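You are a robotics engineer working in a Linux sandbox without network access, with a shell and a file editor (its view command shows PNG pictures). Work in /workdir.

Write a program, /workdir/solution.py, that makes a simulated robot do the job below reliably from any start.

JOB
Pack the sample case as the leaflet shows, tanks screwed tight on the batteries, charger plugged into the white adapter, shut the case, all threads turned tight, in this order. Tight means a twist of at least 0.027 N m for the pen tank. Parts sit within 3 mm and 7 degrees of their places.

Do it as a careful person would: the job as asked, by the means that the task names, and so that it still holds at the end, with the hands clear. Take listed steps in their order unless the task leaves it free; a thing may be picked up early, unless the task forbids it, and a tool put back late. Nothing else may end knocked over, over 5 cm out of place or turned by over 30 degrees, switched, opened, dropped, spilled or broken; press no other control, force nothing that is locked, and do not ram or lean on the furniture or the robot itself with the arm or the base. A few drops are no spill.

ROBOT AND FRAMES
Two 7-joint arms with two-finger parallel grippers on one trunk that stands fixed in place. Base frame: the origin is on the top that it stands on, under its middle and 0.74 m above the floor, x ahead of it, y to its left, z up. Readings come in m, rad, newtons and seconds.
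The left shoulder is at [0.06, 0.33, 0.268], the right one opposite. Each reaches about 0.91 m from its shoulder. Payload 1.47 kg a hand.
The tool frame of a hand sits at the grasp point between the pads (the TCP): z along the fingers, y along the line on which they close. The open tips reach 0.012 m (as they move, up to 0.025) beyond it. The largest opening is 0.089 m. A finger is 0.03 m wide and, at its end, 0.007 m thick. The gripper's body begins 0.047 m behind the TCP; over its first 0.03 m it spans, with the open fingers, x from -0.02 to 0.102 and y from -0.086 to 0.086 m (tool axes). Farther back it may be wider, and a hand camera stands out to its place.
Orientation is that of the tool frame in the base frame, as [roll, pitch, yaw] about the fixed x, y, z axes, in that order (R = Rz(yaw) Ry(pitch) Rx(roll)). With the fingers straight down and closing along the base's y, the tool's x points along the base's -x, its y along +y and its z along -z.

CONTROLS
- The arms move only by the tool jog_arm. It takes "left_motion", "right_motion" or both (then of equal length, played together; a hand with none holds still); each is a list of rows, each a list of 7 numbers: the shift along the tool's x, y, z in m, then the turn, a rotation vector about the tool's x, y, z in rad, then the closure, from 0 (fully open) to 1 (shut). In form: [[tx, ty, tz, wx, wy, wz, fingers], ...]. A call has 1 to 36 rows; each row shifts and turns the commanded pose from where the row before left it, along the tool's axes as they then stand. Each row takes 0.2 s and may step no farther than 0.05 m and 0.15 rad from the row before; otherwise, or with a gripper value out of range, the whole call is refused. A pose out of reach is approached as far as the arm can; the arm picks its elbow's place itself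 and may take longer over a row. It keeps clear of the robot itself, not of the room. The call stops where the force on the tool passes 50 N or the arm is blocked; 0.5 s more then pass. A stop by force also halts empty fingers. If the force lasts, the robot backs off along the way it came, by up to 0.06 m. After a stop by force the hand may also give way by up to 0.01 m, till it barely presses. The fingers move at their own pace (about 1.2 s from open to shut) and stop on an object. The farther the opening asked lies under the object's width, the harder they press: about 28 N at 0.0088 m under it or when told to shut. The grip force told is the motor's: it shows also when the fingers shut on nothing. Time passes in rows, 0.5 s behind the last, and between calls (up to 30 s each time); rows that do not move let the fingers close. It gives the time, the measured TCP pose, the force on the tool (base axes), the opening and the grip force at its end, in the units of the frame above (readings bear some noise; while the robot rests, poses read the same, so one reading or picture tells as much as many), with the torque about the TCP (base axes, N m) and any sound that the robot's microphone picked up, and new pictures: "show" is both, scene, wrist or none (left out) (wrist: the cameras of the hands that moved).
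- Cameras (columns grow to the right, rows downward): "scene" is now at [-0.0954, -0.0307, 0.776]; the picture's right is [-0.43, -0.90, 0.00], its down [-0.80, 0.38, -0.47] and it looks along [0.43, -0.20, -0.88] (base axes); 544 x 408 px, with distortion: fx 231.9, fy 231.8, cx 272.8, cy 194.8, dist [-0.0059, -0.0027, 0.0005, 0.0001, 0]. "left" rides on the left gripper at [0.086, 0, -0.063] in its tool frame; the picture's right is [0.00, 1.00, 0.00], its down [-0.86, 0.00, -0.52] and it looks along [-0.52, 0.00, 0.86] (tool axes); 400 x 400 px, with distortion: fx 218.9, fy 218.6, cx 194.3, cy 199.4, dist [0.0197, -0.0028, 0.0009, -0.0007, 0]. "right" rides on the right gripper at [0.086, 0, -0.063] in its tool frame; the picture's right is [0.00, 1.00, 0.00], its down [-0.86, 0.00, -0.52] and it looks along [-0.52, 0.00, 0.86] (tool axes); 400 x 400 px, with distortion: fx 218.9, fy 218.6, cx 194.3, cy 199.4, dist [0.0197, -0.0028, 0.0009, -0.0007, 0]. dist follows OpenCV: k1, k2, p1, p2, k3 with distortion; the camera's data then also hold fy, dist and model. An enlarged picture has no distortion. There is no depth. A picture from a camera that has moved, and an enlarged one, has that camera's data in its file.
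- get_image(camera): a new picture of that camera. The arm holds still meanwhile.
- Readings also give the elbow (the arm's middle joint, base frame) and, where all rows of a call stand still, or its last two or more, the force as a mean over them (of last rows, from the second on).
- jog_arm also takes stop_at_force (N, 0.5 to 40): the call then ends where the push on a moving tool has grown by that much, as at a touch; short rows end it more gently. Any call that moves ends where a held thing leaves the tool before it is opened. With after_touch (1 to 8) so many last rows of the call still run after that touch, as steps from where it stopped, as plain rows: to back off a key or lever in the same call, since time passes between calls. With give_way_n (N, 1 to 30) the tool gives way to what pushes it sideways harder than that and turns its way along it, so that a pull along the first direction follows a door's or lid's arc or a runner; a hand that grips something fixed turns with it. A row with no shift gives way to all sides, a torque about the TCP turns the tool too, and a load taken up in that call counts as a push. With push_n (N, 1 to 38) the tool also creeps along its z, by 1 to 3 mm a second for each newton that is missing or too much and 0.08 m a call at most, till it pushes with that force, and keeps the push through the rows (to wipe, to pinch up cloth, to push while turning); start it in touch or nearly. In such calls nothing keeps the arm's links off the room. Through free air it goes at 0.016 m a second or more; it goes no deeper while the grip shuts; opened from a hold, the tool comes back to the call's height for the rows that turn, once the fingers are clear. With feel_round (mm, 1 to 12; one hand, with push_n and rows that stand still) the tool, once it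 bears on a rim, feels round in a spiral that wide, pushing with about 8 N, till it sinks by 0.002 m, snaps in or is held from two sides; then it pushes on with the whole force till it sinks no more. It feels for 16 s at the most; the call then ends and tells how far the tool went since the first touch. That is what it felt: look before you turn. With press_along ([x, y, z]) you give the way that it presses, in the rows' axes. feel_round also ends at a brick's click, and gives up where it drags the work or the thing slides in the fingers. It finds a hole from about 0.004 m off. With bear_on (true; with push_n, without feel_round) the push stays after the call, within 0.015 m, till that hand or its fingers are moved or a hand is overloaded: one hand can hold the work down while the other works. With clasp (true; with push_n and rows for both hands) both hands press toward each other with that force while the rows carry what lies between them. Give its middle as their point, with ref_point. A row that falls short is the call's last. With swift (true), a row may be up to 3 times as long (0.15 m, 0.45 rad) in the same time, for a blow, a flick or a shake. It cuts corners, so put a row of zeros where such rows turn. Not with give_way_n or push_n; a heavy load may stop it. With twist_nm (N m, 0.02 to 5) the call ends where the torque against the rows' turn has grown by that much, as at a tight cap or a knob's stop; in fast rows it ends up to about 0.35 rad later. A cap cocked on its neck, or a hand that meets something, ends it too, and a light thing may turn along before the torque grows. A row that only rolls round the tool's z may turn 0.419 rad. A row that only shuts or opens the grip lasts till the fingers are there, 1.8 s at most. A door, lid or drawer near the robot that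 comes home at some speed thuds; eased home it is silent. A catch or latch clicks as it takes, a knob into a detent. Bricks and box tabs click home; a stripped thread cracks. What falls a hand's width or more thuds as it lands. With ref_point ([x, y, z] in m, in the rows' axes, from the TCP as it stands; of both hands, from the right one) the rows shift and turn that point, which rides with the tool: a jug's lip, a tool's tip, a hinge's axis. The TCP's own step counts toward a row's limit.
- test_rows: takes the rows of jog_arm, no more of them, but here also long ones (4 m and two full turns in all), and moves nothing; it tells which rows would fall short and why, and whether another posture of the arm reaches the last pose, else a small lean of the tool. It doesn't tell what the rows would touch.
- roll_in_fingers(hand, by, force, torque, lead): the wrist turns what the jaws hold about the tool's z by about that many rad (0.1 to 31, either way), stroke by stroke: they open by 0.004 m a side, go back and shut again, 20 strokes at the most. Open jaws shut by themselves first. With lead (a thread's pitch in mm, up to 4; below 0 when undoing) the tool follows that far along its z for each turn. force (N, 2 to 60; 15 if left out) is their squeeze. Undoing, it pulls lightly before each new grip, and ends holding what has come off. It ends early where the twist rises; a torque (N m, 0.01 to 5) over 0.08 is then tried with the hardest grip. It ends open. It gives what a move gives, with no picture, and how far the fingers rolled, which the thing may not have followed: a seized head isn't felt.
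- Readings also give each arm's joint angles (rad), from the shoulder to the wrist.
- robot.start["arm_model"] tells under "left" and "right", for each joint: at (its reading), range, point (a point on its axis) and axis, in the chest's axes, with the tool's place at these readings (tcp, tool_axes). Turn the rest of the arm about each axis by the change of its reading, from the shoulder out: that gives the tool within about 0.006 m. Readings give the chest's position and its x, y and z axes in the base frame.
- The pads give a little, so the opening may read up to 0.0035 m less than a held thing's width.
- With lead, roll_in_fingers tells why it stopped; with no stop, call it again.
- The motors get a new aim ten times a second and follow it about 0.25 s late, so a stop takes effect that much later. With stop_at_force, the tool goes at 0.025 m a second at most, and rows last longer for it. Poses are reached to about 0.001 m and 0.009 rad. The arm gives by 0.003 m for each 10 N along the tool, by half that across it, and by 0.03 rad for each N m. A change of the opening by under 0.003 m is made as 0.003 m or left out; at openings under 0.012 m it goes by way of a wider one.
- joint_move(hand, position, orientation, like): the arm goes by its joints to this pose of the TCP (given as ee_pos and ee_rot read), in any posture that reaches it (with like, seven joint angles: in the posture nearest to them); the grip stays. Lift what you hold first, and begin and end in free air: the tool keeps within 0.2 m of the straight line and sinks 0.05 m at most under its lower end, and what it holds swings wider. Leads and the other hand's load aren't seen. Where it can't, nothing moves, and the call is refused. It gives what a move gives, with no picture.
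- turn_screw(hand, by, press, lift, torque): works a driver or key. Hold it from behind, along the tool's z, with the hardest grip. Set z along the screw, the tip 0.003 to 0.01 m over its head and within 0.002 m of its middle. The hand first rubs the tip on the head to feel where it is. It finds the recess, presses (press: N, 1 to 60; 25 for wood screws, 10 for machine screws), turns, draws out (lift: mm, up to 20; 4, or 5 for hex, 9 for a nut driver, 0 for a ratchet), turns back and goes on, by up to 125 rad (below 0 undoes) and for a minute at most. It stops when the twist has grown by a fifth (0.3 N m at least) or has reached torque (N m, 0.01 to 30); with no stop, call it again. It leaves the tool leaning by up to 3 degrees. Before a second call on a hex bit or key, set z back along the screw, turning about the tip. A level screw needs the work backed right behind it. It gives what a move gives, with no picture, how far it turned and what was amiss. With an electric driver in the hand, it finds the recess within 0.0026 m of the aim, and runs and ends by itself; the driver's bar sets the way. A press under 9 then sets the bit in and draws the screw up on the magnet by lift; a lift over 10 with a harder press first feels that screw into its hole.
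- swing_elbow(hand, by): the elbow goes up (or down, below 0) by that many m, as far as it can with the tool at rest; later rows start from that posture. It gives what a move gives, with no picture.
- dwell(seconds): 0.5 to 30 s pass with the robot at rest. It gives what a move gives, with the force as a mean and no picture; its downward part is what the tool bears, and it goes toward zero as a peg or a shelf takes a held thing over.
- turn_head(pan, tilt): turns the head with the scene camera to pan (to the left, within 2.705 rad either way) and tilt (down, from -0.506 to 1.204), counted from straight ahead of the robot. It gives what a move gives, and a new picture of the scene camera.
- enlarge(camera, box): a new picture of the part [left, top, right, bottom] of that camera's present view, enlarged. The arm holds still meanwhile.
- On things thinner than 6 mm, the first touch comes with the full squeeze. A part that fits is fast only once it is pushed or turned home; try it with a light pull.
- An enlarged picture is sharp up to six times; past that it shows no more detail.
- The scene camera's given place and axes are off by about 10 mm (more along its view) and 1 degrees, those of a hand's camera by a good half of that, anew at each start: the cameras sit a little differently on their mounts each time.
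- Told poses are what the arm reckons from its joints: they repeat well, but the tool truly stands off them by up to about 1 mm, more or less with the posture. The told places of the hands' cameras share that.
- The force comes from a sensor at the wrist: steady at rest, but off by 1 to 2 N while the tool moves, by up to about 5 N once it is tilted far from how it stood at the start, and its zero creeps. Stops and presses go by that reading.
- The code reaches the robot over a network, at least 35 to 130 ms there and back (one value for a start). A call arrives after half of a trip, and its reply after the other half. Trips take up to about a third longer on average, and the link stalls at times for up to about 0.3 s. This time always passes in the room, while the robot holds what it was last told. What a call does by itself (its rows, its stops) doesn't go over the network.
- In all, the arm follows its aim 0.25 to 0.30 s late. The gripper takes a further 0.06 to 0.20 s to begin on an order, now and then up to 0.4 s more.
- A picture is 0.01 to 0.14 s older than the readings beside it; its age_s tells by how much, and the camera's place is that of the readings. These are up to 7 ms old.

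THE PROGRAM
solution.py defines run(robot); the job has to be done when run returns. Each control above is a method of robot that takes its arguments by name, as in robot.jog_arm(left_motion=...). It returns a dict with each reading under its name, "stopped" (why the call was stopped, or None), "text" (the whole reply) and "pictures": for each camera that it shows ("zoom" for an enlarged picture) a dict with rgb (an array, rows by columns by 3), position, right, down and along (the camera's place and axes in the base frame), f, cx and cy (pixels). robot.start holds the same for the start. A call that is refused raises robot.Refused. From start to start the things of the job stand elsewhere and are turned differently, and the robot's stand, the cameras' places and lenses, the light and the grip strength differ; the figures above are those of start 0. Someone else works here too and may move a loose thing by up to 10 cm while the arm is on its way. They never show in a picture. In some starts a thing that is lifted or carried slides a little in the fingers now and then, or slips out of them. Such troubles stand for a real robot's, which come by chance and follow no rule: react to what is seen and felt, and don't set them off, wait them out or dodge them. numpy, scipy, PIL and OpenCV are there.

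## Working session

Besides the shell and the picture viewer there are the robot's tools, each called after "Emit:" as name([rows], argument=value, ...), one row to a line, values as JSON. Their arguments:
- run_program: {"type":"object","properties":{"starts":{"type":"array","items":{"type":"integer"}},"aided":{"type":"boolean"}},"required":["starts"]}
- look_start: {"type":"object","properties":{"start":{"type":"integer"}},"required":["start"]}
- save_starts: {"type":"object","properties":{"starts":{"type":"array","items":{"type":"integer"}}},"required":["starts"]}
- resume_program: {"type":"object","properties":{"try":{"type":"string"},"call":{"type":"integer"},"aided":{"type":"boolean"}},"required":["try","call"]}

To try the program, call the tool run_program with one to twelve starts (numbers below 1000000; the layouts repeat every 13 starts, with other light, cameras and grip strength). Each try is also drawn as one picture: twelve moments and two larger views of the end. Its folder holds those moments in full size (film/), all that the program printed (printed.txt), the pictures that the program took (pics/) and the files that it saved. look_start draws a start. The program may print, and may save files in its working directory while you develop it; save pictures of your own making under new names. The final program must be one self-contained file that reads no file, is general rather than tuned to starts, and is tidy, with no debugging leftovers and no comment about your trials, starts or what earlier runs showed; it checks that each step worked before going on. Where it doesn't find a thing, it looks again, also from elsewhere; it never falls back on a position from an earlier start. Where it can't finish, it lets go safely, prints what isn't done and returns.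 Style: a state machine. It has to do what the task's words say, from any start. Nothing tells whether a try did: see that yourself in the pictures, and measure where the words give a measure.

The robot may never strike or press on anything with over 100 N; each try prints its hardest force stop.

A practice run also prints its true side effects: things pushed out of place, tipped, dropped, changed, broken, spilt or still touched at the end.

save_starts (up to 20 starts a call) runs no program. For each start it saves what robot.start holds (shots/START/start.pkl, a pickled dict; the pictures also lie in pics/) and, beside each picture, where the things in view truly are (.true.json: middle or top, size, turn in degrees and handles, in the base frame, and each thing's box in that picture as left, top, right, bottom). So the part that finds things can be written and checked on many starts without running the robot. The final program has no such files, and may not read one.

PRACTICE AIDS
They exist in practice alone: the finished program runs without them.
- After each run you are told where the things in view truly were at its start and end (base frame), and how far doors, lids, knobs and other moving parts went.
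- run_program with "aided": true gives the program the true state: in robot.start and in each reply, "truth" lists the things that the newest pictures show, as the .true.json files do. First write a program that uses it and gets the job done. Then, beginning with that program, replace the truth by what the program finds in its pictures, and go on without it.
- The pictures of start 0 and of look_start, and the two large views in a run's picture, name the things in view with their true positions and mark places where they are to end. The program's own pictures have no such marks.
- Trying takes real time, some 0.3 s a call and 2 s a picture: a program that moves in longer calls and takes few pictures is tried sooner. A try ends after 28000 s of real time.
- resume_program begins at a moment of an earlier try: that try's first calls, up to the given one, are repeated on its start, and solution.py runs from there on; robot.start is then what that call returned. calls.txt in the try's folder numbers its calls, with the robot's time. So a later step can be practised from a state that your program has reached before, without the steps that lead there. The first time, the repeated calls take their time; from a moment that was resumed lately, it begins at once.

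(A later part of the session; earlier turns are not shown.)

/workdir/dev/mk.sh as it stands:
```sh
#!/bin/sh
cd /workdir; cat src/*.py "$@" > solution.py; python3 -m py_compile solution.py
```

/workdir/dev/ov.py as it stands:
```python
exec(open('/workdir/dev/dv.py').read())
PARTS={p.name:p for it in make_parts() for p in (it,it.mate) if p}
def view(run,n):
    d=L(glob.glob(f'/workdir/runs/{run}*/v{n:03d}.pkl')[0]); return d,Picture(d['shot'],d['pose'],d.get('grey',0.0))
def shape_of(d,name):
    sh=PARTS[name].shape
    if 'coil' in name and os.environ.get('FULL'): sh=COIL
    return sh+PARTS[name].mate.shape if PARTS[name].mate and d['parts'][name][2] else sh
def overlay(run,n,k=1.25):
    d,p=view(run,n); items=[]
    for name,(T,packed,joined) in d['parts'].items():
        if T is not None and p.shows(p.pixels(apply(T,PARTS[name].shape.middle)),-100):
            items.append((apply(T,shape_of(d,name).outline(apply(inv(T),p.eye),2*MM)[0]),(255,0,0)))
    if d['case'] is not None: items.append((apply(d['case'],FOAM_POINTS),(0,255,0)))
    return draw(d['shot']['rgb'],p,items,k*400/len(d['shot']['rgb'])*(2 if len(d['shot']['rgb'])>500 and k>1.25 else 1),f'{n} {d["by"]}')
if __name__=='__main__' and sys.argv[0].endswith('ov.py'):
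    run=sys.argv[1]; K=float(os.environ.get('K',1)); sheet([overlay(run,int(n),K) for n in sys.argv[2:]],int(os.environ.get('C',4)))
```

View /workdir/runs/044_start107/film.png

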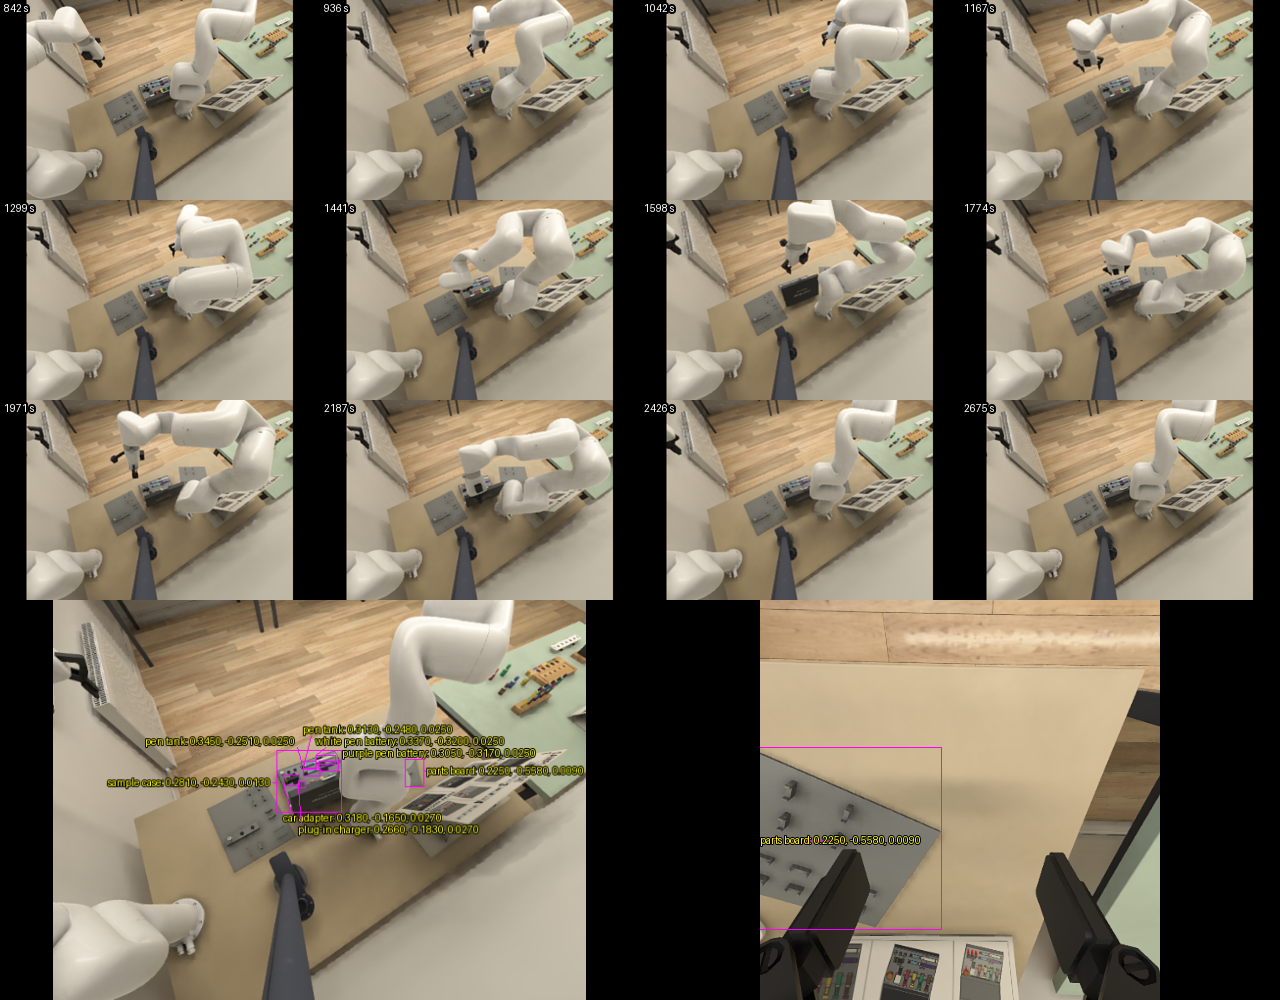

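```bash
cd /workdir && cat src/c_shapes.py src/d_vision.py; cat dev/t43.py; K=1.2 C=4 python3 dev/ov.py 044_start107 14 15 25 26
```

```text
# ---------------------------------------------------------------- shapes

SIDES = np.arange(24) * 2 * np.pi / 24


def ring(half_y, half_z=None, corner=None):
    """A rounded rectangle or a circle, as its reach (mm) toward each of the SIDES."""
    half_z = half_y if half_z is None else half_z
    corner = min(half_y, half_z) if corner is None else corner
    return (half_y - corner) * np.abs(np.cos(SIDES)) + (half_z - corner) * np.abs(np.sin(SIDES)) + corner


def along(corners, spacing, closed=False):
    """Evenly spaced points of a polygon, and its direction at each."""
    corners = np.vstack([corners, corners[:1]]) if closed else np.asarray(corners, float)
    legs = np.diff(corners, axis=0)
    ends = np.cumsum(np.linalg.norm(legs, axis=1))
    count = int(ends[-1] / spacing + 0.5)
    run = (np.arange(count) + 0.5) * ends[-1] / max(count, 1)
    leg = np.searchsorted(ends, run)
    return corners[leg + 1] - unit(legs)[leg] * (ends[leg] - run)[:, None], unit(legs)[leg]


class Shape:
    """Coloured convex solids, each lofted between two sections along x: (colour, x0, section0, x1, section1) in mm."""

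    def __init__(self, solids):
        self.solids = solids
        self.colours = np.array([solid[0] for solid in solids] + ["outside"])
        half = (SIDES[1] - SIDES[0]) / 2
        planes, corners = [], []
        for _, x0, section0, x1, section1 in solids:
            slope = (section1 - section0) / (x1 - x0)
            sides = np.c_[-slope, np.cos(SIDES), np.sin(SIDES), (section0 - slope * x0) * MM]
            planes.append(np.vstack([sides, (-1, 0, 0, -x0 * MM), (1, 0, 0, x1 * MM)]))
            corners.append([np.c_[np.full(len(SIDES), x),
                                  (np.roll(reach, -1) * -np.sin(SIDES) + reach * np.sin(SIDES + 2 * half)),
                                  (np.roll(reach, -1) * np.cos(SIDES) - reach * np.cos(SIDES + 2 * half))]
                            * (MM, MM / np.sin(2 * half), MM / np.sin(2 * half))
                            for x, reach in ((x0, section0), (x1, section1))])
        self.planes, self.corners = np.array(planes), np.array(corners)
        self.low, self.high = self.corners.min((0, 1, 2)), self.corners.max((0, 1, 2))
        self.middle, self.size = (self.low + self.high) / 2, self.high - self.low

    def __add__(self, other):
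        return Shape(self.solids + other.solids)

    def cast(self, eye, points, grown=0.0):
        """Along the sight lines from the eye to the points: how far the shape is, and which solid (-1: none)."""
        room = (self.planes[..., 3] + grown - self.planes[..., :3] @ eye).astype(np.float32)[..., None]
        rate = (self.planes[..., :3] @ unit(points - eye).T + 1e-9).astype(np.float32)
        depth = room / rate
        enter, leave = np.where(rate < 0, depth, 0).max(1), np.where(rate > 0, depth, np.inf).min(1)
        enter = np.where(enter < leave, enter, np.inf)
        return enter.min(0), np.where(np.isfinite(enter.min(0)), enter.argmin(0), -1)

    def outline(self, eye, spacing=1.2 * MM):
        """The colour borders that the eye sees: points, directions across them, and the colours on both sides."""
        lines = []
        for solid, (planes, (first, last)) in enumerate(zip(self.planes, self.corners)):
            facing = planes[:len(SIDES), :3] @ eye > planes[:len(SIDES), 3]
            pieces = [along(first, spacing, True), along(last, spacing, True)]
            pieces += [along([first[k], last[k]], spacing) for k in np.nonzero(facing != np.roll(facing, -1))[0]]
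            lines += [(points, tangents, np.full(len(points), solid)) for points, tangents in pieces]
        points, tangents, own = (np.concatenate(column) for column in zip(*lines))
        across = unit(np.cross(tangents, points - eye))
        depth, solid = (a.reshape(2, -1) for a in self.cast(eye, np.vstack([points - 0.15 * MM * across,
                                                                           points + 0.15 * MM * across])))
        open_view = (solid == own) | (depth > np.linalg.norm(points - eye, axis=1) - 0.5 * MM)
        colours = self.colours[solid]
        keep = (solid == own).any(0) & open_view.all(0) & (colours[0] != colours[1])
        return points[keep], across[keep], colours[:, keep]

    def balls(self, pose):
        """Balls along x that fill the shape."""
        radius = self.size.min() / 2
        places = np.linspace(self.low[0] + radius, self.high[0] - radius, int(self.size[0] / radius))
        return np.c_[apply(pose, np.outer(places, (1, 0, 0))), np.full(len(places), radius)]

    def distance(self, pose, points):
        return box_distance(pose @ shift(*self.middle), self.size / 2, points)

    def resting(self, rotation):
        """The pose in which the shape, turned so, rests on the origin with its middle above it."""
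        return raised(rotation, np.abs(rotation[2, :3]) @ self.size / 2) @ shift(*-self.middle)

    def points(self, pose):
        return apply(pose, self.corners.reshape(-1, 3))


def turned(*stations):
    """A round shape from stations (x, radius, colour up to the next station or None) in mm."""
    return Shape([(colour, x0, ring(r0), x1, ring(r1))
                  for (x0, r0, colour), (x1, r1, _) in zip(stations, stations[1:]) if colour])


def block(colour, x0, x1, half_y, half_z, corner):
    """A box with rounded edges."""
    steps = [(corner * (1 - np.cos(angle)), corner * (1 - np.sin(angle))) for angle in (12 * DEG, 45 * DEG, 78 * DEG)]
    stations = [(x0 + x, cut) for x, cut in steps] + [(x1 - x, cut) for x, cut in steps[::-1]]
    stations = [(x, ring(half_y - cut, half_z - cut, corner - cut)) for x, cut in stations]
    return Shape([(colour, *first, *last) for first, last in zip(stations, stations[1:])])


def battery_shape(colour):
    return turned((-82.1, 6, colour), (-81.1, 7, "metal"), (-78.2, 7, colour), (-6.05, 7, "metal"), (-0.5, 7, "metal"),
                  (0, 6.5, None), (-1, 4.2, "dark"), (0.03, 4.2, None))


def bottle_shape(colour):
    return turned((0, 8.05, "cream"), (1.45, 9.5, "cream"), (4.15, 9.5, colour), (36.15, 9.5, "cream"),
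                  (39.6, 9.5, "cream"), (42.1, 7.3, colour), (59.5, 7.3, colour), (62.1, 4.9, None))


TANK = turned((-4.65, 2, "metal"), (-3.75, 2.9, "metal"), (0, 2.9, None), (0, 6.3, "metal"), (0.75, 7.05, "metal"),
              (9.1, 7.05, "blue"), (41.1, 7.05, "metal"), (45.6, 7.05, "metal"), (47.15, 5.45, "black"),
              (47.2, 5.4, None), (47.15, 4.5, "black"), (61.5, 4.5, "black"), (62.15, 3.85, None))
CAR_ADAPTER = turned((0, 10.8, "black"), (1.65, 12.45, "black"), (5.25, 12.45, "orange"), (8, 12.45, "black"),
                     (19.1, 12.45, "black"), (20.1, 11.45, None), (20.1, 9.5, "black"), (52.2, 9.5, "black"),
                     (55.3, 6.8, None), (55.3, 2.4, "metal"), (57.5, 2.4, "metal"), (58, 1.9, None))
CHARGER = (block("black", -33.65, 0, 9.9, 6.9, 2.5) + turned((-34.05, 5.55, "metal"), (-33, 5.55, None))
           + turned((-34.1, 3.35, "black"), (-33, 3.35, None))
           + Shape([("white", -0.1, ring(6.05, 2.3, 0), 9.1, ring(6.05, 2.3, 0)),
                    ("white", 9.1, ring(6.05, 2.3, 0), 9.9, ring(5.45, 1.7, 0))]))
ADAPTER = block("white", 0, 40, 15, 12, 1.2) + Shape([("dark", -0.05, ring(6.4, 2.65, 0), 1, ring(6.4, 2.65, 0))])
TIN = turned((0, 15.2, "orange"), (0.5, 15.7, "orange"), (18.9, 15.7, "orange"), (19.9, 14.7, None))


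def coil_head(ring_colour):
    return turned((9.7, 7.2, "metal"), (9.8, 7.2, None), (9.8, 6.47, "metal"), (19.1, 6.47, None),
                  (19.1, 6.65, ring_colour), (20.6, 6.65, None), (20.6, 6.47, "white"), (21.1, 6.47, "white"),
                  (22, 5.55, None), (21, 2.53, "black"), (22.05, 2.53, None))


# On the rack a coil's stem is hidden, and from above its ring shows no colour.
RACKED_COIL = coil_head("dark") + turned((0.9, 4.6, "outside"), (8, 4.6, None))
COIL = coil_head("navy") + turned((0.9, 4.65, "metal"), (1.8, 5.6, "metal"), (3.9, 5.6, None), (3.9, 5.78, "navy"),
                                  (5.2, 5.78, None), (5.2, 5.6, "metal"), (7.9, 5.6, None), (7.9, 7.05, "metal"),
                                  (9.7, 7.05, None))


def finger_boxes(opening):
    """The two fingers' plates, backings and knuckles, and the palm, in the tool frame: middle and half sizes."""
    half, tip = opening / 2, finger_tip(opening)
    side = [(half + 0.0035, tip - 0.03, (0.016, 0.0035, 0.03)), (half + 0.012, tip - 0.043, (0.008, 0.006, 0.035)),
            (half + 0.014, tip - 0.05, (0.012, 0.008, 0.018)), (0.026 + 0.8 * half, -0.045, (0.012, 0.018, 0.013))]
    palm = (0, 0, -0.065), (0.022, 0.12, 0.019)
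    return [((0, sign * y, z), size) for y, z, size in side for sign in (1, -1)] + [palm]


def hidden_by_fingers(tool, opening, eye, points, margin=0.8 * MM):
    """Which sight lines pass through a finger, or close by one, be it before the point or behind it."""
    eye, points = apply(inv(tool), eye), apply(inv(tool), points)
    rate = points - eye + 1e-12
    hidden = np.zeros(len(points), bool)
    for middle, half in finger_boxes(opening):
        a, b = (np.subtract(middle, half) - margin - eye) / rate, (np.add(middle, half) + margin - eye) / rate
        hidden |= np.minimum(a, b).max(1).clip(0) < np.maximum(a, b).min(1)
    return hidden


# ---------------------------------------------------------------- vision

# Colours against the boards' grey, as logarithms: brightness, red over green, green over blue.
PALETTE = {"red": (-0.5, 0.88, -0.09), "yellow": (0, 0.12, 0.72), "green": (-0.4, -0.79, 0.3),
           "brown": (-0.6, 0.29, 0.22), "purple": (-0.45, 0.27, -0.54), "blue": (0.1, -0.28, -0.13),
           "orange": (-0.2, 0.37, 0.62), "navy": (-0.3, -0.085, -0.17)}
# Colours told by their contrast with what lies beside them: the step in brightness, and their tint.
SHADES = {"white": (0.25, 0, 0), "cream": (0.25, 0.05, 0.16), "black": (-0.2, 0, 0)}


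class Picture:
    """An undistorted picture with its camera's pose (x right, y down, z along the view)."""

    def __init__(self, shot, pose, grey=0.0):
        self.pose, self.eye, self.maps = pose, pose[:3, 3], {}
        self.focal, self.centre = shot["f"], np.array([shot["cx"], shot["cy"]])
        self.size = np.array(shot["rgb"].shape[1::-1])
        self.tones = np.log(cv2.GaussianBlur(shot["rgb"].astype(np.float32), (0, 0), 0.8) + 12) - np.float32(grey)

    def pixels(self, points):
        local = (points - self.eye) @ self.pose[:3, :3]
        return self.centre + self.focal * local[..., :2] / np.maximum(local[..., 2:], 0.01)

    def shows(self, pixels, border=2):
        return ((pixels > border) & (pixels < self.size - 1 - border)).all(-1)

    def conceals(self, points, hidden):
        """Which points lie outside the picture or, by hidden(eye, points), behind something."""
        return ~self.shows(self.pixels(points), 3) | hidden(self.eye, points)

    def sample(self, image, pixels):
        pixels = pixels.astype(np.float32)
        return cv2.remap(image, pixels[..., 0], pixels[..., 1], cv2.INTER_LINEAR, borderMode=cv2.BORDER_REPLICATE)

    def grey(self):
        """The tone of the boards and the foam: of all that is not dark in the work area, the less yellow part."""
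        pixels = self.pixels(work_grid(4 * MM, 0.0))
        tones = self.sample(self.tones, pixels[None, self.shows(pixels, 40)])[0]
        tones = tones[tones.mean(1) > np.percentile(tones.mean(1), 80) - 0.8]
        yellow = tones[:, 0] - tones[:, 2]
        return np.median(tones[yellow < np.percentile(yellow, 10) + 0.12], 0)

    def likeness(self, colour):
        """A map of how well each pixel agrees with a colour; a step of 1 is a clear border."""
        if colour not in self.maps:
            light, tint = self.tones.mean(2), -np.diff(self.tones) @ np.complex64([1, 1j])
            if colour in SHADES:
                step, *wanted = SHADES[colour]
                self.maps[colour] = light / step - np.abs(tint - complex(*wanted)) / 0.2
            else:
                brightness, *wanted = PALETTE[colour]
                ratio = tint / complex(*wanted)
                self.maps[colour] = (np.clip((np.abs(ratio) - 0.4) / 0.25, 0, 1)
                                     * np.exp(-(np.angle(ratio) / 0.25) ** 2 - ((light - brightness) / 0.9) ** 2))
        return self.maps[colour]

    def edges(self, points, across, brighter, reach):
        """For each outline point the strongest edge near it: its pixel, its normal and a weight.

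        brighter is +1 or -1 where the picture is known to get brighter or darker across the outline, else 0.
        """
        pixels = self.pixels(points)
        tangent = unit(self.pixels(points + 0.1 * MM * np.cross(unit(points - self.eye), across)) - pixels)
        normal = np.c_[tangent[:, 1], -tangent[:, 0]]
        normal *= np.sign(((self.pixels(points + 0.1 * MM * across) - pixels) * normal).sum(1, keepdims=True))
        steps = np.arange(-reach - 2, reach + 2.01, 0.5)
        lines = pixels[:, None] + steps[:, None] * normal[:, None]
        profile = np.mean([self.sample(self.tones, lines + side * tangent[:, None]) for side in (-1.5, 0, 1.5)], 0)
        profile = np.exp(profile) / np.exp(profile.mean(1, keepdims=True))
        slope, steps = profile[:, 2:] - profile[:, :-2], steps[1:-1]
        strength = np.linalg.norm(slope, axis=2) * (slope.sum(2) * brighter[:, None] >= 0)
        before, here, after = strength[:, :-2], strength[:, 1:-1], strength[:, 2:]
        merit = np.sqrt(here) * (here >= before) * (here > after) * np.exp(-(steps[1:-1] / reach) ** 2)
        best = np.arange(len(points)), merit.argmax(1)
        a, b, c = before[best], here[best], after[best]
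        found = steps[1:-1][best[1]] + 0.25 * (a - c) / np.minimum(a - 2 * b + c, -1e-9)
        weight = np.clip(b / 0.08 - 0.25, 0, 1) * (merit[best] > 0) * self.shows(pixels, 3)
        return pixels + np.clip(found, -reach - 1, reach + 1)[:, None] * normal, normal, weight


def fit(views, pose, spread, reach, axes=np.eye(3), prior=None, pivot=(0, 0, 0)):
    """Lay a model's outline on the edges of pictures; gives the pose and the share of the outline that was found.

    views holds (picture, outline) pairs, where outline(picture, pose) gives the points, their directions across
    and the brighter side in the model's frame. spread tells how far the pose may lie from the prior (three
    shifts along the axes, three turns about the model's pivot), and reach how far off edges are sought at first.
    """
    prior = pose if prior is None else prior
    scale = np.kron(np.eye(2), axes.T) / np.array(spread)[:, None]
    stiffness, share, to_pivot = scale.T @ scale, 0.0, shift(*pivot)
    for stage, shrink in enumerate((1, 0.7, 0.45, 0.3, 0.2, 0.12)):
        if stage % 2 == 0:
            outlines = [outline(picture, pose) for picture, outline in views]
        matches = []
        for (picture, _), (points, across, brighter) in zip(views, outlines):
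            if len(points) < 8:
                return prior, 0.0
            density = picture.focal / np.linalg.norm(apply(pose, points.mean(0)) - picture.eye)
            near = max(2.0, shrink * reach * density)
            found = picture.edges(apply(pose, points), across @ pose[:3, :3].T, brighter, near)
            matches.append((picture, points, *found, near, max(0.3, 0.06 * MM * density)))
        for _ in range(3):
            normal_matrix, agreeing = stiffness.copy(), []
            gradient = stiffness @ offset(prior @ to_pivot, pose @ to_pivot)
            for picture, points, pixels, normal, weight, near, noise in matches:
                placed = apply(pose, points)
                local = (placed - picture.eye) @ picture.pose[:3, :3]
                misfit = ((picture.pixels(placed) - pixels) * normal).sum(1)
                effect = np.c_[normal, -(normal * local[:, :2]).sum(1) / local[:, 2]] @ picture.pose[:3, :3].T
                effect *= picture.focal / local[:, 2:]
                effect = np.c_[effect, np.cross(placed - apply(pose, pivot), effect)]
                trust = weight / (1 + (misfit / max(2 * noise, near / 3)) ** 2) ** 2 * 40 / len(points) / noise ** 2
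                normal_matrix += effect.T @ (effect * trust[:, None])
                gradient += effect.T @ (trust * misfit)
                agreeing.append((weight > 0) & (np.abs(misfit) < 3 * noise))
            pose = nudge(pose @ to_pivot, -np.linalg.solve(normal_matrix, gradient)) @ inv(to_pivot)
            share = np.concatenate(agreeing).mean()
    return pose, share


def shape_outline(shape, hidden, light=("white", "cream")):
    """The outline function of a part; hidden(eye, points) tells which points other things hide."""
    def outline(picture, pose):
        points, across, colours = shape.outline(apply(inv(pose), picture.eye))
        shade = 1.0 * np.isin(colours, light) - np.isin(colours, ("black", "navy", "dark"))
        keep = ~picture.conceals(apply(pose, points), hidden)
        return points[keep], across[keep], np.sign(shade[1] - shade[0])[keep]
    return outline


def in_batches(score, poses):
    return np.concatenate([np.zeros(0)] + [score(poses[k:k + 4000]) for k in range(0, len(poses), 4000)])


def spread_out(places, stances):
    """Each of the stances at each of the places."""
    poses = np.repeat(np.array(stances)[None], len(places), 0)
    poses[..., :3, 3] += places[:, None]
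    return poses.reshape(-1, 4, 4)


def search(score, poses, moves, keep=8):
    """The best poses by a score: the given ones are ranked, then the best are improved by ever smaller moves."""
    mixes = np.array(list(itertools.product((0, -1, 1), repeat=len(moves)))) @ np.array(moves)
    poses = poses[np.argsort(-in_batches(score, poses))[:keep]]
    for size in (1, 0.5, 0.5, 0.25):
        tries = np.repeat(poses[:, None], len(mixes), 1)
        tries[..., :3, :3] = Rotation.from_rotvec(size * mixes[:, 3:]).as_matrix() @ tries[..., :3, :3]
        tries[..., :3, 3] += size * mixes[:, :3]
        values = score(tries.reshape(-1, 4, 4)).reshape(len(poses), -1)
        poses, values = tries[np.arange(len(poses)), values.argmax(1)], values.max(1)
    order = np.argsort(-values)
    return poses[order], values[order]


def lattice(pose, moves, counts):
    """The pose nudged by all whole multiples of the moves, up to counts either way."""
    mixes = np.array(list(itertools.product(*[range(-count, count + 1) for count in counts]))) @ np.array(moves)
    poses = np.tile(pose, (len(mixes), 1, 1))
    poses[:, :3, :3] = Rotation.from_rotvec(mixes[:, 3:]).as_matrix() @ pose[:3, :3]
    poses[:, :3, 3] += mixes[:, :3]
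    return poses


def contrast_score(picture, points, across, brighter, width):
    """A score of poses: how far the picture gets brighter, darker or just different across an outline, as it should."""
    def score(poses):
        inner, outer = (picture.sample(picture.tones, picture.pixels(apply(poses, points + side * width * across)))
                        for side in (-1, 1))
        step = np.where(brighter == 0, np.abs(outer - inner).max(2), (outer - inner).mean(2) * brighter)
        return np.clip(step, -0.3, 0.3).mean(1) / 0.3
    return score


def colour_score(picture, shape, eye, width, hidden=lambda points: np.zeros(len(points), bool)):
    """A score of poses: how far the shape's colours, as seen from an eye in its frame, begin and end where they should.

    The navy rings are too thin for that; they only have to show near their places, and only from the side.
    """
    points, across, borders = shape.outline(eye, 1.5 * width)
    pairs = np.array([points - width * across, points + width * across])
    colours = shape.colours[shape.cast(eye, pairs.reshape(-1, 3))[1]].reshape(2, -1)
    usable = (colours[0] != colours[1]) & ~hidden(pairs[0]) & ~hidden(pairs[1])
    terms = []
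    for colour in (*PALETTE, *SHADES):
        inside, outside = np.concatenate([pairs[:, usable & (colours[0] == colour)],
                                          pairs[::-1, usable & (colours[1] == colour)]], 1)
        if colour == "navy":
            inside, outside = points[(borders == colour).any(0) & ~hidden(points) & (abs(unit(eye)[0]) < 0.95)], None
        if len(inside):
            spread = int(0.7 * width * picture.focal / np.linalg.norm(eye)) if outside is None else 0
            terms.append((cv2.dilate(picture.likeness(colour), np.ones((2 * spread + 1,) * 2)), inside, outside))
    weights = np.sqrt([len(inside) for _, inside, _ in terms])

    def score(poses):
        total = np.zeros(len(poses))
        for (likeness, *sides), weight in zip(terms, weights):
            inside, outside = (0 if side is None else picture.sample(likeness, picture.pixels(apply(poses, side)))
                               for side in sides)
            total += weight / weights.sum() * np.clip(inside - outside, -1, 1).mean(1)
        return total
    return score


def work_grid(spacing, height):
    """Points all over the part of the table where things may lie."""
    (x0, y0), (x1, y1) = TABLE_AREA
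    return np.stack(np.meshgrid(np.arange(x0, x1, spacing), np.arange(y0, y1, spacing), height), -1).reshape(-1, 3)


def search_near(score, pose, steps, counts, pivot, axes=np.eye(3)):
    """The best poses and their scores, up to counts steps away: shifts along the axes, then turns about the pivot."""
    to_pivot, searched = shift(*pivot), np.nonzero(counts)[0]
    moves = (np.kron(np.eye(2), axes.T) * np.array(steps)[:, None])[searched]
    poses, values = search(lambda poses: score(poses @ inv(to_pivot)),
                           lattice(pose @ to_pivot, moves, np.array(counts)[searched]), moves, 3)
    return poses @ inv(to_pivot), values


GOOD_MERIT, FAIR_MERIT, SLIGHT_MERIT = 0.55, 0.33, 0.12
# How far a resting part is sought (in steps of 2 mm and 5 degrees), and how far it may then be fitted.
ON_ITS_LEVEL = (6, 6, 0, 0, 0, 7), (5 * MM, 5 * MM, 0.5 * MM, 0.01, 0.01, 0.1)
ANYHOW = (2, 2, 2, 3, 3, 2), (5 * MM, 5 * MM, 5 * MM, 0.1, 0.1, 0.1)


def agreement(shape, near, views, width):
    """The colour score of poses near a given one, over (picture, hidden) pairs."""
    scores = [colour_score(picture, shape, apply(inv(near), picture.eye), width,
                           lambda points: picture.conceals(apply(near, points), hidden)) for picture, hidden in views]
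    return lambda poses: np.mean([score(poses) for score in scores], 0)


def locate(shape, start, views, counts, spread):
    """The pose near a given one that suits the views best, and its merit: how far colours and outline agree there.

    One picture tells depth badly, so with only one the part keeps its height. Two never agree to a hair, so each is
    judged at a pose fitted to it alone.
    """
    pose, steps = start, [2 * MM] * 3 + [5 * DEG] * 3
    for counts in (counts, np.minimum(counts, (1, 1, 1, 1, 1, 2))):
        pose = search_near(agreement(shape, pose, views, 1.3 * MM), pose, steps, counts, shape.middle)[0][0]
    outlines = [(picture, shape_outline(shape, hidden)) for picture, hidden in views]
    swung = lattice(pose @ shift(*shape.middle), [(0, 0, 0, 0, 0, 3.5 * DEG)], [1])[[1, 0, 2]] @ shift(*-shape.middle)
    pose, share = max((fit(outlines, near, spread, 2 * MM, pivot=shape.middle) for near in (*swung, start)),
                      key=lambda fitted: fitted[1])
    fits = [(pose, share)]
    if len(views) == 1:
        middle = apply(pose, shape.middle)
        sight = middle - views[0][0].eye
        pose = shift(*sight / sight[2] * (apply(start, shape.middle) - middle)[2]) @ pose
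    else:
        fits = [fit([outline], pose, [0.3 * MM] * 3 + [0.01] * 3, 1.5 * MM, pivot=shape.middle) for outline in outlines]
    return pose, np.mean([agreement(shape, near, [view], MM)(near[None])[0] * np.sqrt(share)
                          for view, (near, share) in zip(views, fits)])


def combine(sightings):
    """The nudge that sets a part on its mate, from (eye, part's pose, mate's pose) for each camera.

    A camera is trusted across its line of sight far more than along it.
    """
    weights, sums = np.zeros((6, 6)), np.zeros(6)
    for eye, part, mate in sightings:
        sideways = unit(np.cross(mate[:3, 0], part[:3, 3] - eye))
        weight = np.eye(6)
        weight[:3, :3] += 30 * np.outer(sideways, sideways)
        weight[3:, 3:] += 30 * np.outer(np.cross(mate[:3, 0], sideways), np.cross(mate[:3, 0], sideways))
        weights, sums = weights + weight, sums + weight @ offset(part, mate)
    return np.linalg.solve(weights, sums)


def stitch(shots):
    """One shot from overlapping enlarged shots of a view, from the top left one to the bottom right one."""
    first, last = shots[0], shots[-1]
    size = [int(len(last["rgb"]) + first[key] - last[key]) - 2 for key in ("cx", "cy")]
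    canvas = np.zeros((size[1], size[0], 3), np.float32)
    for shot in shots:
        scale = first["f"] / shot["f"]
        onto = np.array([[scale, 0, first["cx"] - scale * shot["cx"]], [0, scale, first["cy"] - scale * shot["cy"]]])
        tile = cv2.warpAffine(shot["rgb"].astype(np.float32), onto, size, borderValue=(np.nan,) * 3)
        covered = np.isfinite(tile[..., 0])
        shared = covered & (canvas.min(2) > 40)
        exposure = np.median(canvas[shared] / (tile[shared] + 0.1)) if shared.any() else 1.0
        canvas[covered] = exposure * tile[covered]
    return {**first, "rgb": canvas}


# pinpoint replay on all saved pairs of runs: t43.py RUN[,RUN] [starts]   (env N=name filter)
exec(open('/workdir/dev/t29.py').read())
import re
Cell.note=lambda *a:0
for run in sys.argv[1].split(','):
  for f in sorted(glob.glob(f'/workdir/runs/{run}_start*/log.txt')):
    r=f.split('/')[-2]
    if sys.argv[2:] and r[-2:] not in sys.argv[2:]: continue
    T=open(f).read().split('\n'); name=None; seen=set()
    for l in T:
        m=re.match(r'\s+v\d+ find (.*?) \[',l)
        if m: name=m.group(1)
        m=re.match(r'\s+v(\d+) pinpoint (.*)',l)
        if not m or m.group(1) in seen or os.environ.get('N','') not in name: continue
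        seen.add(m.group(1)); n=int(m.group(1)); (d0,p0),(d1,p1)=view(r,n-1),view(r,n)
        c0,c=cell_of(d0),cell_of(d1); c.case_known=True; c.lid_angle=98*DEG; fd=Finder(c)
        try: part=next(q for q in c.parts if q.name==name); q0=next(q for q in c0.parts if q.name==name)
        except StopIteration: continue
        part.shape=COIL if part.shape is RACKED_COIL else part.shape; part.pose=q0.pose; part.known=False
        if part.pose is None: continue
        views=[(p0,c0.screen(q0)),(p1,c.screen(part))]; t0=time.time()
        found=[x for h in fd.deep_hunches(views,part) for x in fd.examine(views,part,h,ANYHOW)]
        merit,pose=likeliest(part,found)
        mid=apply(pose,part.shape.middle) if pose is not None else part.centre
        t=min(d1['truth'],key=lambda t:np.linalg.norm(mid-t['centre']))
        b=max(found,key=lambda c:c[0])[2] if found else None; E={}
        for m_,k_,p_ in sorted(found,key=lambda c:-c[0]):
            if abs(p_[:3,0]@pose[:3,0])>.8 and np.linalg.norm(apply(p_-pose,part.shape.middle))<.01: E.setdefault('+' if p_[:3,0]@pose[:3,0]>0 else '-','%.2f/%.2f'%(m_,k_))
        print(r,n,name,E.get('+'),E.get('-'),'yaw',t.get('yaw'),'%.0f'%(heading(pose[:3,0])/DEG) if pose is not None else '','merit %.2f'%merit,t['name'][:14],((mid-t['centre'])*1e3).round(1),'tilt',t.get('tilt'),'vs %.0f'%np.degrees(np.arccos(pose[2,0])) if pose is not None else '','%.0fs'%(time.time()-t0),flush=True)
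```

View /workdir/pics/m1.png

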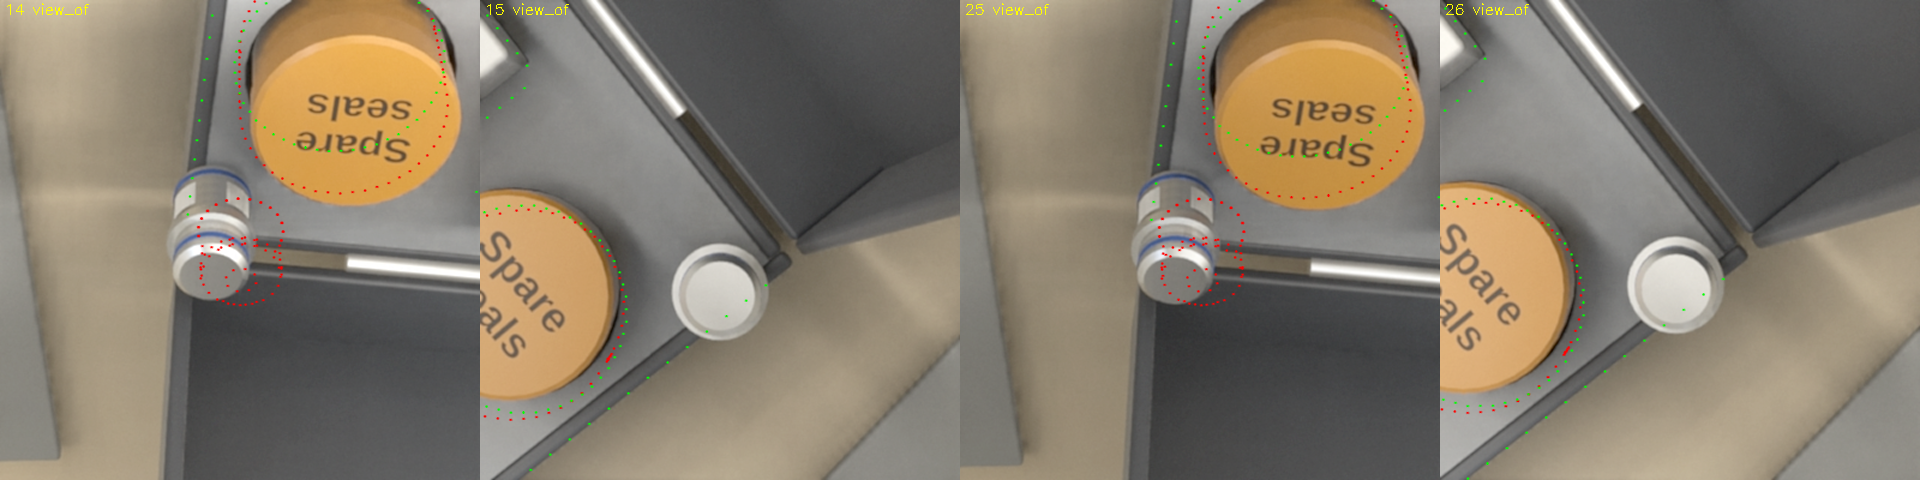

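```bash
cd /workdir; rm -rf old/src_044; cp -r src old/src_044; dev/mk.sh; ls runs | sed 's/_start.*//' | uniq | tr '\n' ' '; echo; time (N=coil python3 dev/t43.py 036,037,038,040,044 > /tmp/pp_coil_old.txt 2>&1); cat /tmp/pp_coil_old.txt; cat dev/dv.py dev/off.py | head -70
```

```text
002 003 004 005 006 007 008 009 010 011 012 013 014 015 016 017 018 019 020 021 022 023 024 025 026 027 028 029 030 031 032 034 035 036 037 038 039 040 041 042 043 044 
036_start52 109 coil 3 0.65/1.00 0.62/0.27 yaw -34.0 -92 merit 0.65 spare coil [-0.2 -0.2  0.6] tilt 93 vs 92 10s
036_start52 113 coil 3 0.65/1.00 0.59/0.24 yaw -34.0 -92 merit 0.65 spare coil [-0.2 -0.3  0.6] tilt 93 vs 93 9s
037_start59 111 coil 3 0.85/0.35 0.26/0.35 yaw 61.0 163 merit 0.85 spare coil [ 0.2  0.3 -0.2] tilt 0 vs 0 8s
037_start61 190 coil 1 0.60/1.00 0.46/0.47 yaw 81.0 167 merit 0.60 spare coil [-0.3 -0.7 -0.6] tilt 93 vs 92 9s
037_start61 205 coil 2 0.68/1.00 0.58/0.23 yaw 85.0 -8 merit 0.68 spare coil [-1.  -0.8 -0.6] tilt 93 vs 97 10s
037_start61 216 coil 3 0.54/0.35 0.17/0.35 yaw 79.0 -154 merit 0.54 spare coil [ 0.6 -0.4 -1.2] tilt 0 vs 3 8s
037_start61 221 coil 3 0.60/0.35 0.17/0.35 yaw 79.0 -177 merit 0.60 spare coil [ 0.1  1.5 -0.4] tilt 0 vs 0 9s
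037_start61 231 coil 3 0.12/0.35 -0.00/0.35 yaw 70.0 -7 merit 0.12 vanilla sample [-34.8  31.3  -2. ] tilt 90 vs 7 7s
037_start61 241 coil 3 0.12/0.35 0.00/0.35 yaw -109.0 140 merit 0.12 tobacco sample [-8.  -9.6 36.1] tilt 90 vs 11 7s
037_start61 251 coil 3 0.39/0.35 0.04/0.35 yaw 79.0 57 merit 0.39 spare coil [ -0.4   1.4 -13.8] tilt 0 vs 1 8s
037_start61 261 coil 3 0.10/0.00 None yaw -109.0 -33 merit 0.10 menthol sample [-57.1  19.3  -2.9] tilt 90 vs 96 8s
037_start63 101 coil 1 0.73/1.00 0.47/0.67 yaw 60.0 150 merit 0.73 spare coil [-0.4 -0.   0.1] tilt 93 vs 93 9s
037_start63 124 coil 3 0.71/1.00 0.58/0.15 yaw 120.0 22 merit 0.71 spare coil [-0.4  0.4  0.4] tilt 93 vs 96 8s
037_start64 187 coil 1 0.81/0.35 0.18/0.35 yaw -4.0 -171 merit 0.81 spare coil [-0.2  0.1 -0.7] tilt 0 vs 1 6s
037_start64 201 coil 3 0.60/0.85 0.53/0.24 yaw -65.0 -155 merit 0.60 spare coil [0.1 0.1 0.2] tilt 93 vs 93 9s
038_start65 150 coil 3 0.68/1.00 0.49/0.30 yaw 164.0 -143 merit 0.68 spare coil [0.4 0.7 0.6] tilt 93 vs 94 9s
038_start65 156 coil 3 0.73/0.35 0.08/0.35 yaw -89.0 -166 merit 0.73 spare coil [ 0.1  0.5 -1.2] tilt 0 vs 1 7s
038_start65 159 coil 3 0.74/0.35 0.11/0.35 yaw -89.0 -179 merit 0.74 spare coil [ 0.4  0.3 -0.7] tilt 0 vs 1 7s
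038_start65 162 coil 3 0.75/0.35 0.10/0.35 yaw -89.0 -177 merit 0.75 spare coil [ 0.2  0.3 -0.7] tilt 0 vs 1 8s
038_start65 165 coil 3 0.74/0.35 0.10/0.35 yaw -89.0 -179 merit 0.74 spare coil [ 0.3  0.2 -0.5] tilt 0 vs 1 7s
038_start66 98 coil 1 0.82/0.35 0.14/0.35 yaw 67.0 158 merit 0.82 spare coil [ 0.  -0.8 -0.9] tilt 0 vs 1 8s
038_start66 104 coil 1 0.84/0.35 0.14/0.35 yaw 67.0 -171 merit 0.84 spare coil [ 0.6 -0.1 -0.2] tilt 0 vs 1 8s
038_start66 125 coil 3 0.14/0.97 0.04/0.31 yaw -88.0 -178 merit 0.14 menthol sample [-40.7   2.3   2.9] tilt 90 vs 62 8s
038_start66 135 coil 3 0.51/0.96 0.61/0.62 yaw -139.0 -150 merit 0.51 spare coil [ 0.4  1.1 -0.1] tilt 93 vs 87 9s
038_start67 121 coil 3 0.63/1.00 0.52/0.44 yaw 141.0 48 merit 0.63 spare coil [ 1.  -0.6  0.4] tilt 93 vs 94 9s
038_start68 131 coil 1 0.60/1.00 0.63/0.27 yaw 8.0 -80 merit 0.60 spare coil [-0.   0.5  0.4] tilt 93 vs 91 8s
038_start68 136 coil 1 0.62/1.00 0.69/0.21 yaw 9.0 -78 merit 0.62 spare coil [0.2 0.1 1.2] tilt 93 vs 91 8s
038_start68 158 coil 1 0.27/0.35 0.16/0.35 yaw 33.0 -155 merit 0.27 spare coil [ 1.7  0.4 -0.6] tilt 180 vs 6 8s
038_start68 168 coil 1 0.15/0.35 0.04/0.35 yaw 93.0 -121 merit 0.15 spare coil [ -5.4 -27.9 -12.7] tilt 0 vs 5 8s
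038_start68 178 coil 1 0.15/0.35 0.02/0.35 yaw -124.0 -0 merit 0.15 cherry sample  [-15.7  22.7  -0.6] tilt 90 vs 33 8s
038_start69 166 coil 3 0.75/0.35 0.23/0.35 yaw 88.0 119 merit 0.75 spare coil [ 0.4 -0.9 -0.1] tilt 0 vs 3 8s
038_start70 122 coil 3 0.65/1.00 0.52/0.59 yaw -62.0 -138 merit 0.65 spare coil [0.3 0.1 1.1] tilt 93 vs 94 8s
040_start78 18 coil 3 0.08/0.35 None yaw -157.0 -139 merit 0.08 white pen batt [-13.2  38.6 -13.8] tilt 90 vs 26 7s
040_start78 94 coil 1 0.67/1.00 0.60/1.00 yaw 4.0 94 merit 0.67 spare coil [ 0.4 -0.4  0. ] tilt 93 vs 93 9s
044_start107 15 coil 2 0.29/0.35 0.15/0.35 yaw -134.0 169 merit 0.29 spare coil [ 1.9  0.2 -1.4] tilt 180 vs 6 9s
044_start107 26 coil 2 0.27/0.35 0.15/0.35 yaw -134.0 162 merit 0.27 spare coil [ 2.1 -0.  -1.4] tilt 180 vs 6 9s
044_start107 37 coil 2 0.07/1.00 None yaw 173.0 62 merit 0.07 white pen batt [-10.3 -54.1  -7.7] tilt 90 vs 59 7s
044_start107 48 coil 2 0.21/1.00 None yaw -4.0 178 merit 0.21 spare coil [ -9.1   4.2 -16.1] tilt 0 vs 96 6s
044_start107 72 coil 2 0.08/1.00 0.05/0.41 yaw 174.0 -35 merit 0.08 purple pen bat [12.9  3.   4.5] tilt 90 vs 73 6s
044_start107 92 coil 2 0.15/0.04 None yaw 92.0 4 merit 0.15 spare coil [-21.2  -1.6  -5.8] tilt 0 vs 85 9s
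044_start107 116 coil 2 0.22/0.35 0.00/0.35 yaw 84.0 104 merit 0.22 white mains ad [-29.1   9.7 -11. ] tilt 90 vs 12 5s
exec(open('/workdir/dev/off.py').read())
from PIL import Image
A0=np.arctan2(0.518,0.8555); MNT=shift(0.086,0,-0.063); MNT[:3,:3]=np.array([[0,1,0],[-np.cos(A0),0,-np.sin(A0)],[-np.sin(A0),0,np.cos(A0)]]).T
def toolof(st,h):
    T=shift(*st[h+'_ee_pos']); T[:3,:3]=Rotation.from_euler('xyz',st[h+'_ee_rot']).as_matrix(); return T
def draw(rgb,pic,items,k=2,txt=''):
    im=cv2.resize((255*(rgb/255.)**0.7).astype(np.uint8),None,fx=k,fy=k,interpolation=cv2.INTER_CUBIC)
    for P,c in items:
        for u in (pic.pixels(P)+.5)*k-.5:
            if 0<=u[0]<im.shape[1]-1 and 0<=u[1]<im.shape[0]-1: im[int(round(u[1])),int(round(u[0]))]=c; cv2.circle(im,(int(u[0]*16),int(u[1]*16)),10,c,-1,cv2.LINE_AA,4)
    cv2.putText(im,txt,(4,14),0,.5,(255,255,0)); return im
def sheet(ims,cols,out='/workdir/pics/m1.png'):
    h=max(i.shape[0] for i in ims); w=max(i.shape[1] for i in ims); W=np.zeros((h*((len(ims)+cols-1)//cols),w*min(cols,len(ims)),3),np.uint8)
    for k,i in enumerate(ims): W[k//cols*h:k//cols*h+i.shape[0],k%cols*w:k%cols*w+i.shape[1]]=i
    Image.fromarray(W).save(out)
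def mm(x,y,z,yaw): return shift(x*MM,y*MM,z*MM)@turn(z=yaw*DEG)
def oldpic(f,s,h):
    d=L(f); T=toolof(d['st'],h)
    return d,Picture(d['pic'],T@L('/workdir/dev/ms.pkl')[s,h]),T
class Rb:
    Refused=Exception
BOARD={'tank 1':('L',mm(105,-85,20,90)),'tank 2':('L',mm(55,-85,20,90)),'charger':('L',mm(-28,-75,20,180)),'adapter':('L',mm(-70,-75,20,180)),'car adapter':('L',mm(-95,53,20,-90)),'tin':('L',mm(60,55,4,0)@UPRIGHT),
 'purple battery':('R',mm(55,72,20,90)),'white battery':('R',mm(105,72,20,90)),**{f'coil {i+1}':('L',mm(-28,y,9,0)@UPRIGHT) for i,y in enumerate((0,40,80))},**{f'{n} bottle':('R',mm(-25,y,20,180)) for n,y in(('green',80),('red',30),('brown',-20),('yellow',-70))}}
BOARD['white adapter']=BOARD.pop('adapter'); BOARD['tin']=('L',mm(60,55,4,180)@UPRIGHT)
Cell.note=lambda self,*a: print('   ',*a)
def seats(c):
    for p in c.items:
        k=p.name.split()[0]
        if 'bottle' in p.name: p.seat=placed_at(-8.5,BOTTLE_ROWS[BOTTLE_COLOURS.index(k)],-.2,180)
        if 'battery' in p.name: p.seat=placed_at(PEN_ROWS[PEN_COLOURS.index(k)],-31,-.75,90)
def mock(s):
    Rb.start=L(f'/workdir/shots/{s%13}/start.pkl'); m=Packer(Rb); c=m.cell; o=truth(s); c.case=o['case']; c.case_known=True; c.lid_angle=(72 if s%13==8 else 98)*DEG; seats(c)
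    for p in c.parts: b,T=BOARD[p.name]; p.pose=o[b]@T; p.known=True
    return m
import os; os.environ['OMP_NUM_THREADS']='1'; os.environ['OPENBLAS_NUM_THREADS']='1'
import glob,pickle,time,sys,json
sys.path.insert(0,'/workdir/dev')
exec(''.join(open(f).read() for f in sorted(glob.glob('/workdir/src/*.py'))))
np.set_printoptions(precision=4,suppress=True,linewidth=170)
from lay import layout
def L(f): return pickle.load(open(f,'rb'))
OFF={'pen tank':None,'plug-in charger':(-16,-75,90),'white mains adapter':(-90,-75,90),'seal tin':(60,55,90),'car adapter':(-95,24,180),
 'purple pen battery':(55,31,90+90),'white pen battery':(105,31,180),'cherry sample bottle':(-56,30,270),'menthol sample bottle':(-56,80,270),'tobacco sample bottle':(-56,-20,270),'vanilla sample bottle':(-56,-70,270)}
def truth(s):
    T=layout(s%13); o={}
    for t in T:
        if t['name']=='sample case': o['case']=shift(*t['centre'][:2],0.026)@turn(z=(t['yaw']-90)*DEG)
        if OFF.get(t['name']):
            x,y,a=OFF[t['name']]; o['R' if t['centre'][1]<-.3 else 'L']=shift(*t['centre'][:2])@turn(z=(t['yaw']-a)*DEG)@shift(-x*MM,-y*MM)
    return o
real	5m28.652s
user	5m7.242s
sys	0m25.932s
```

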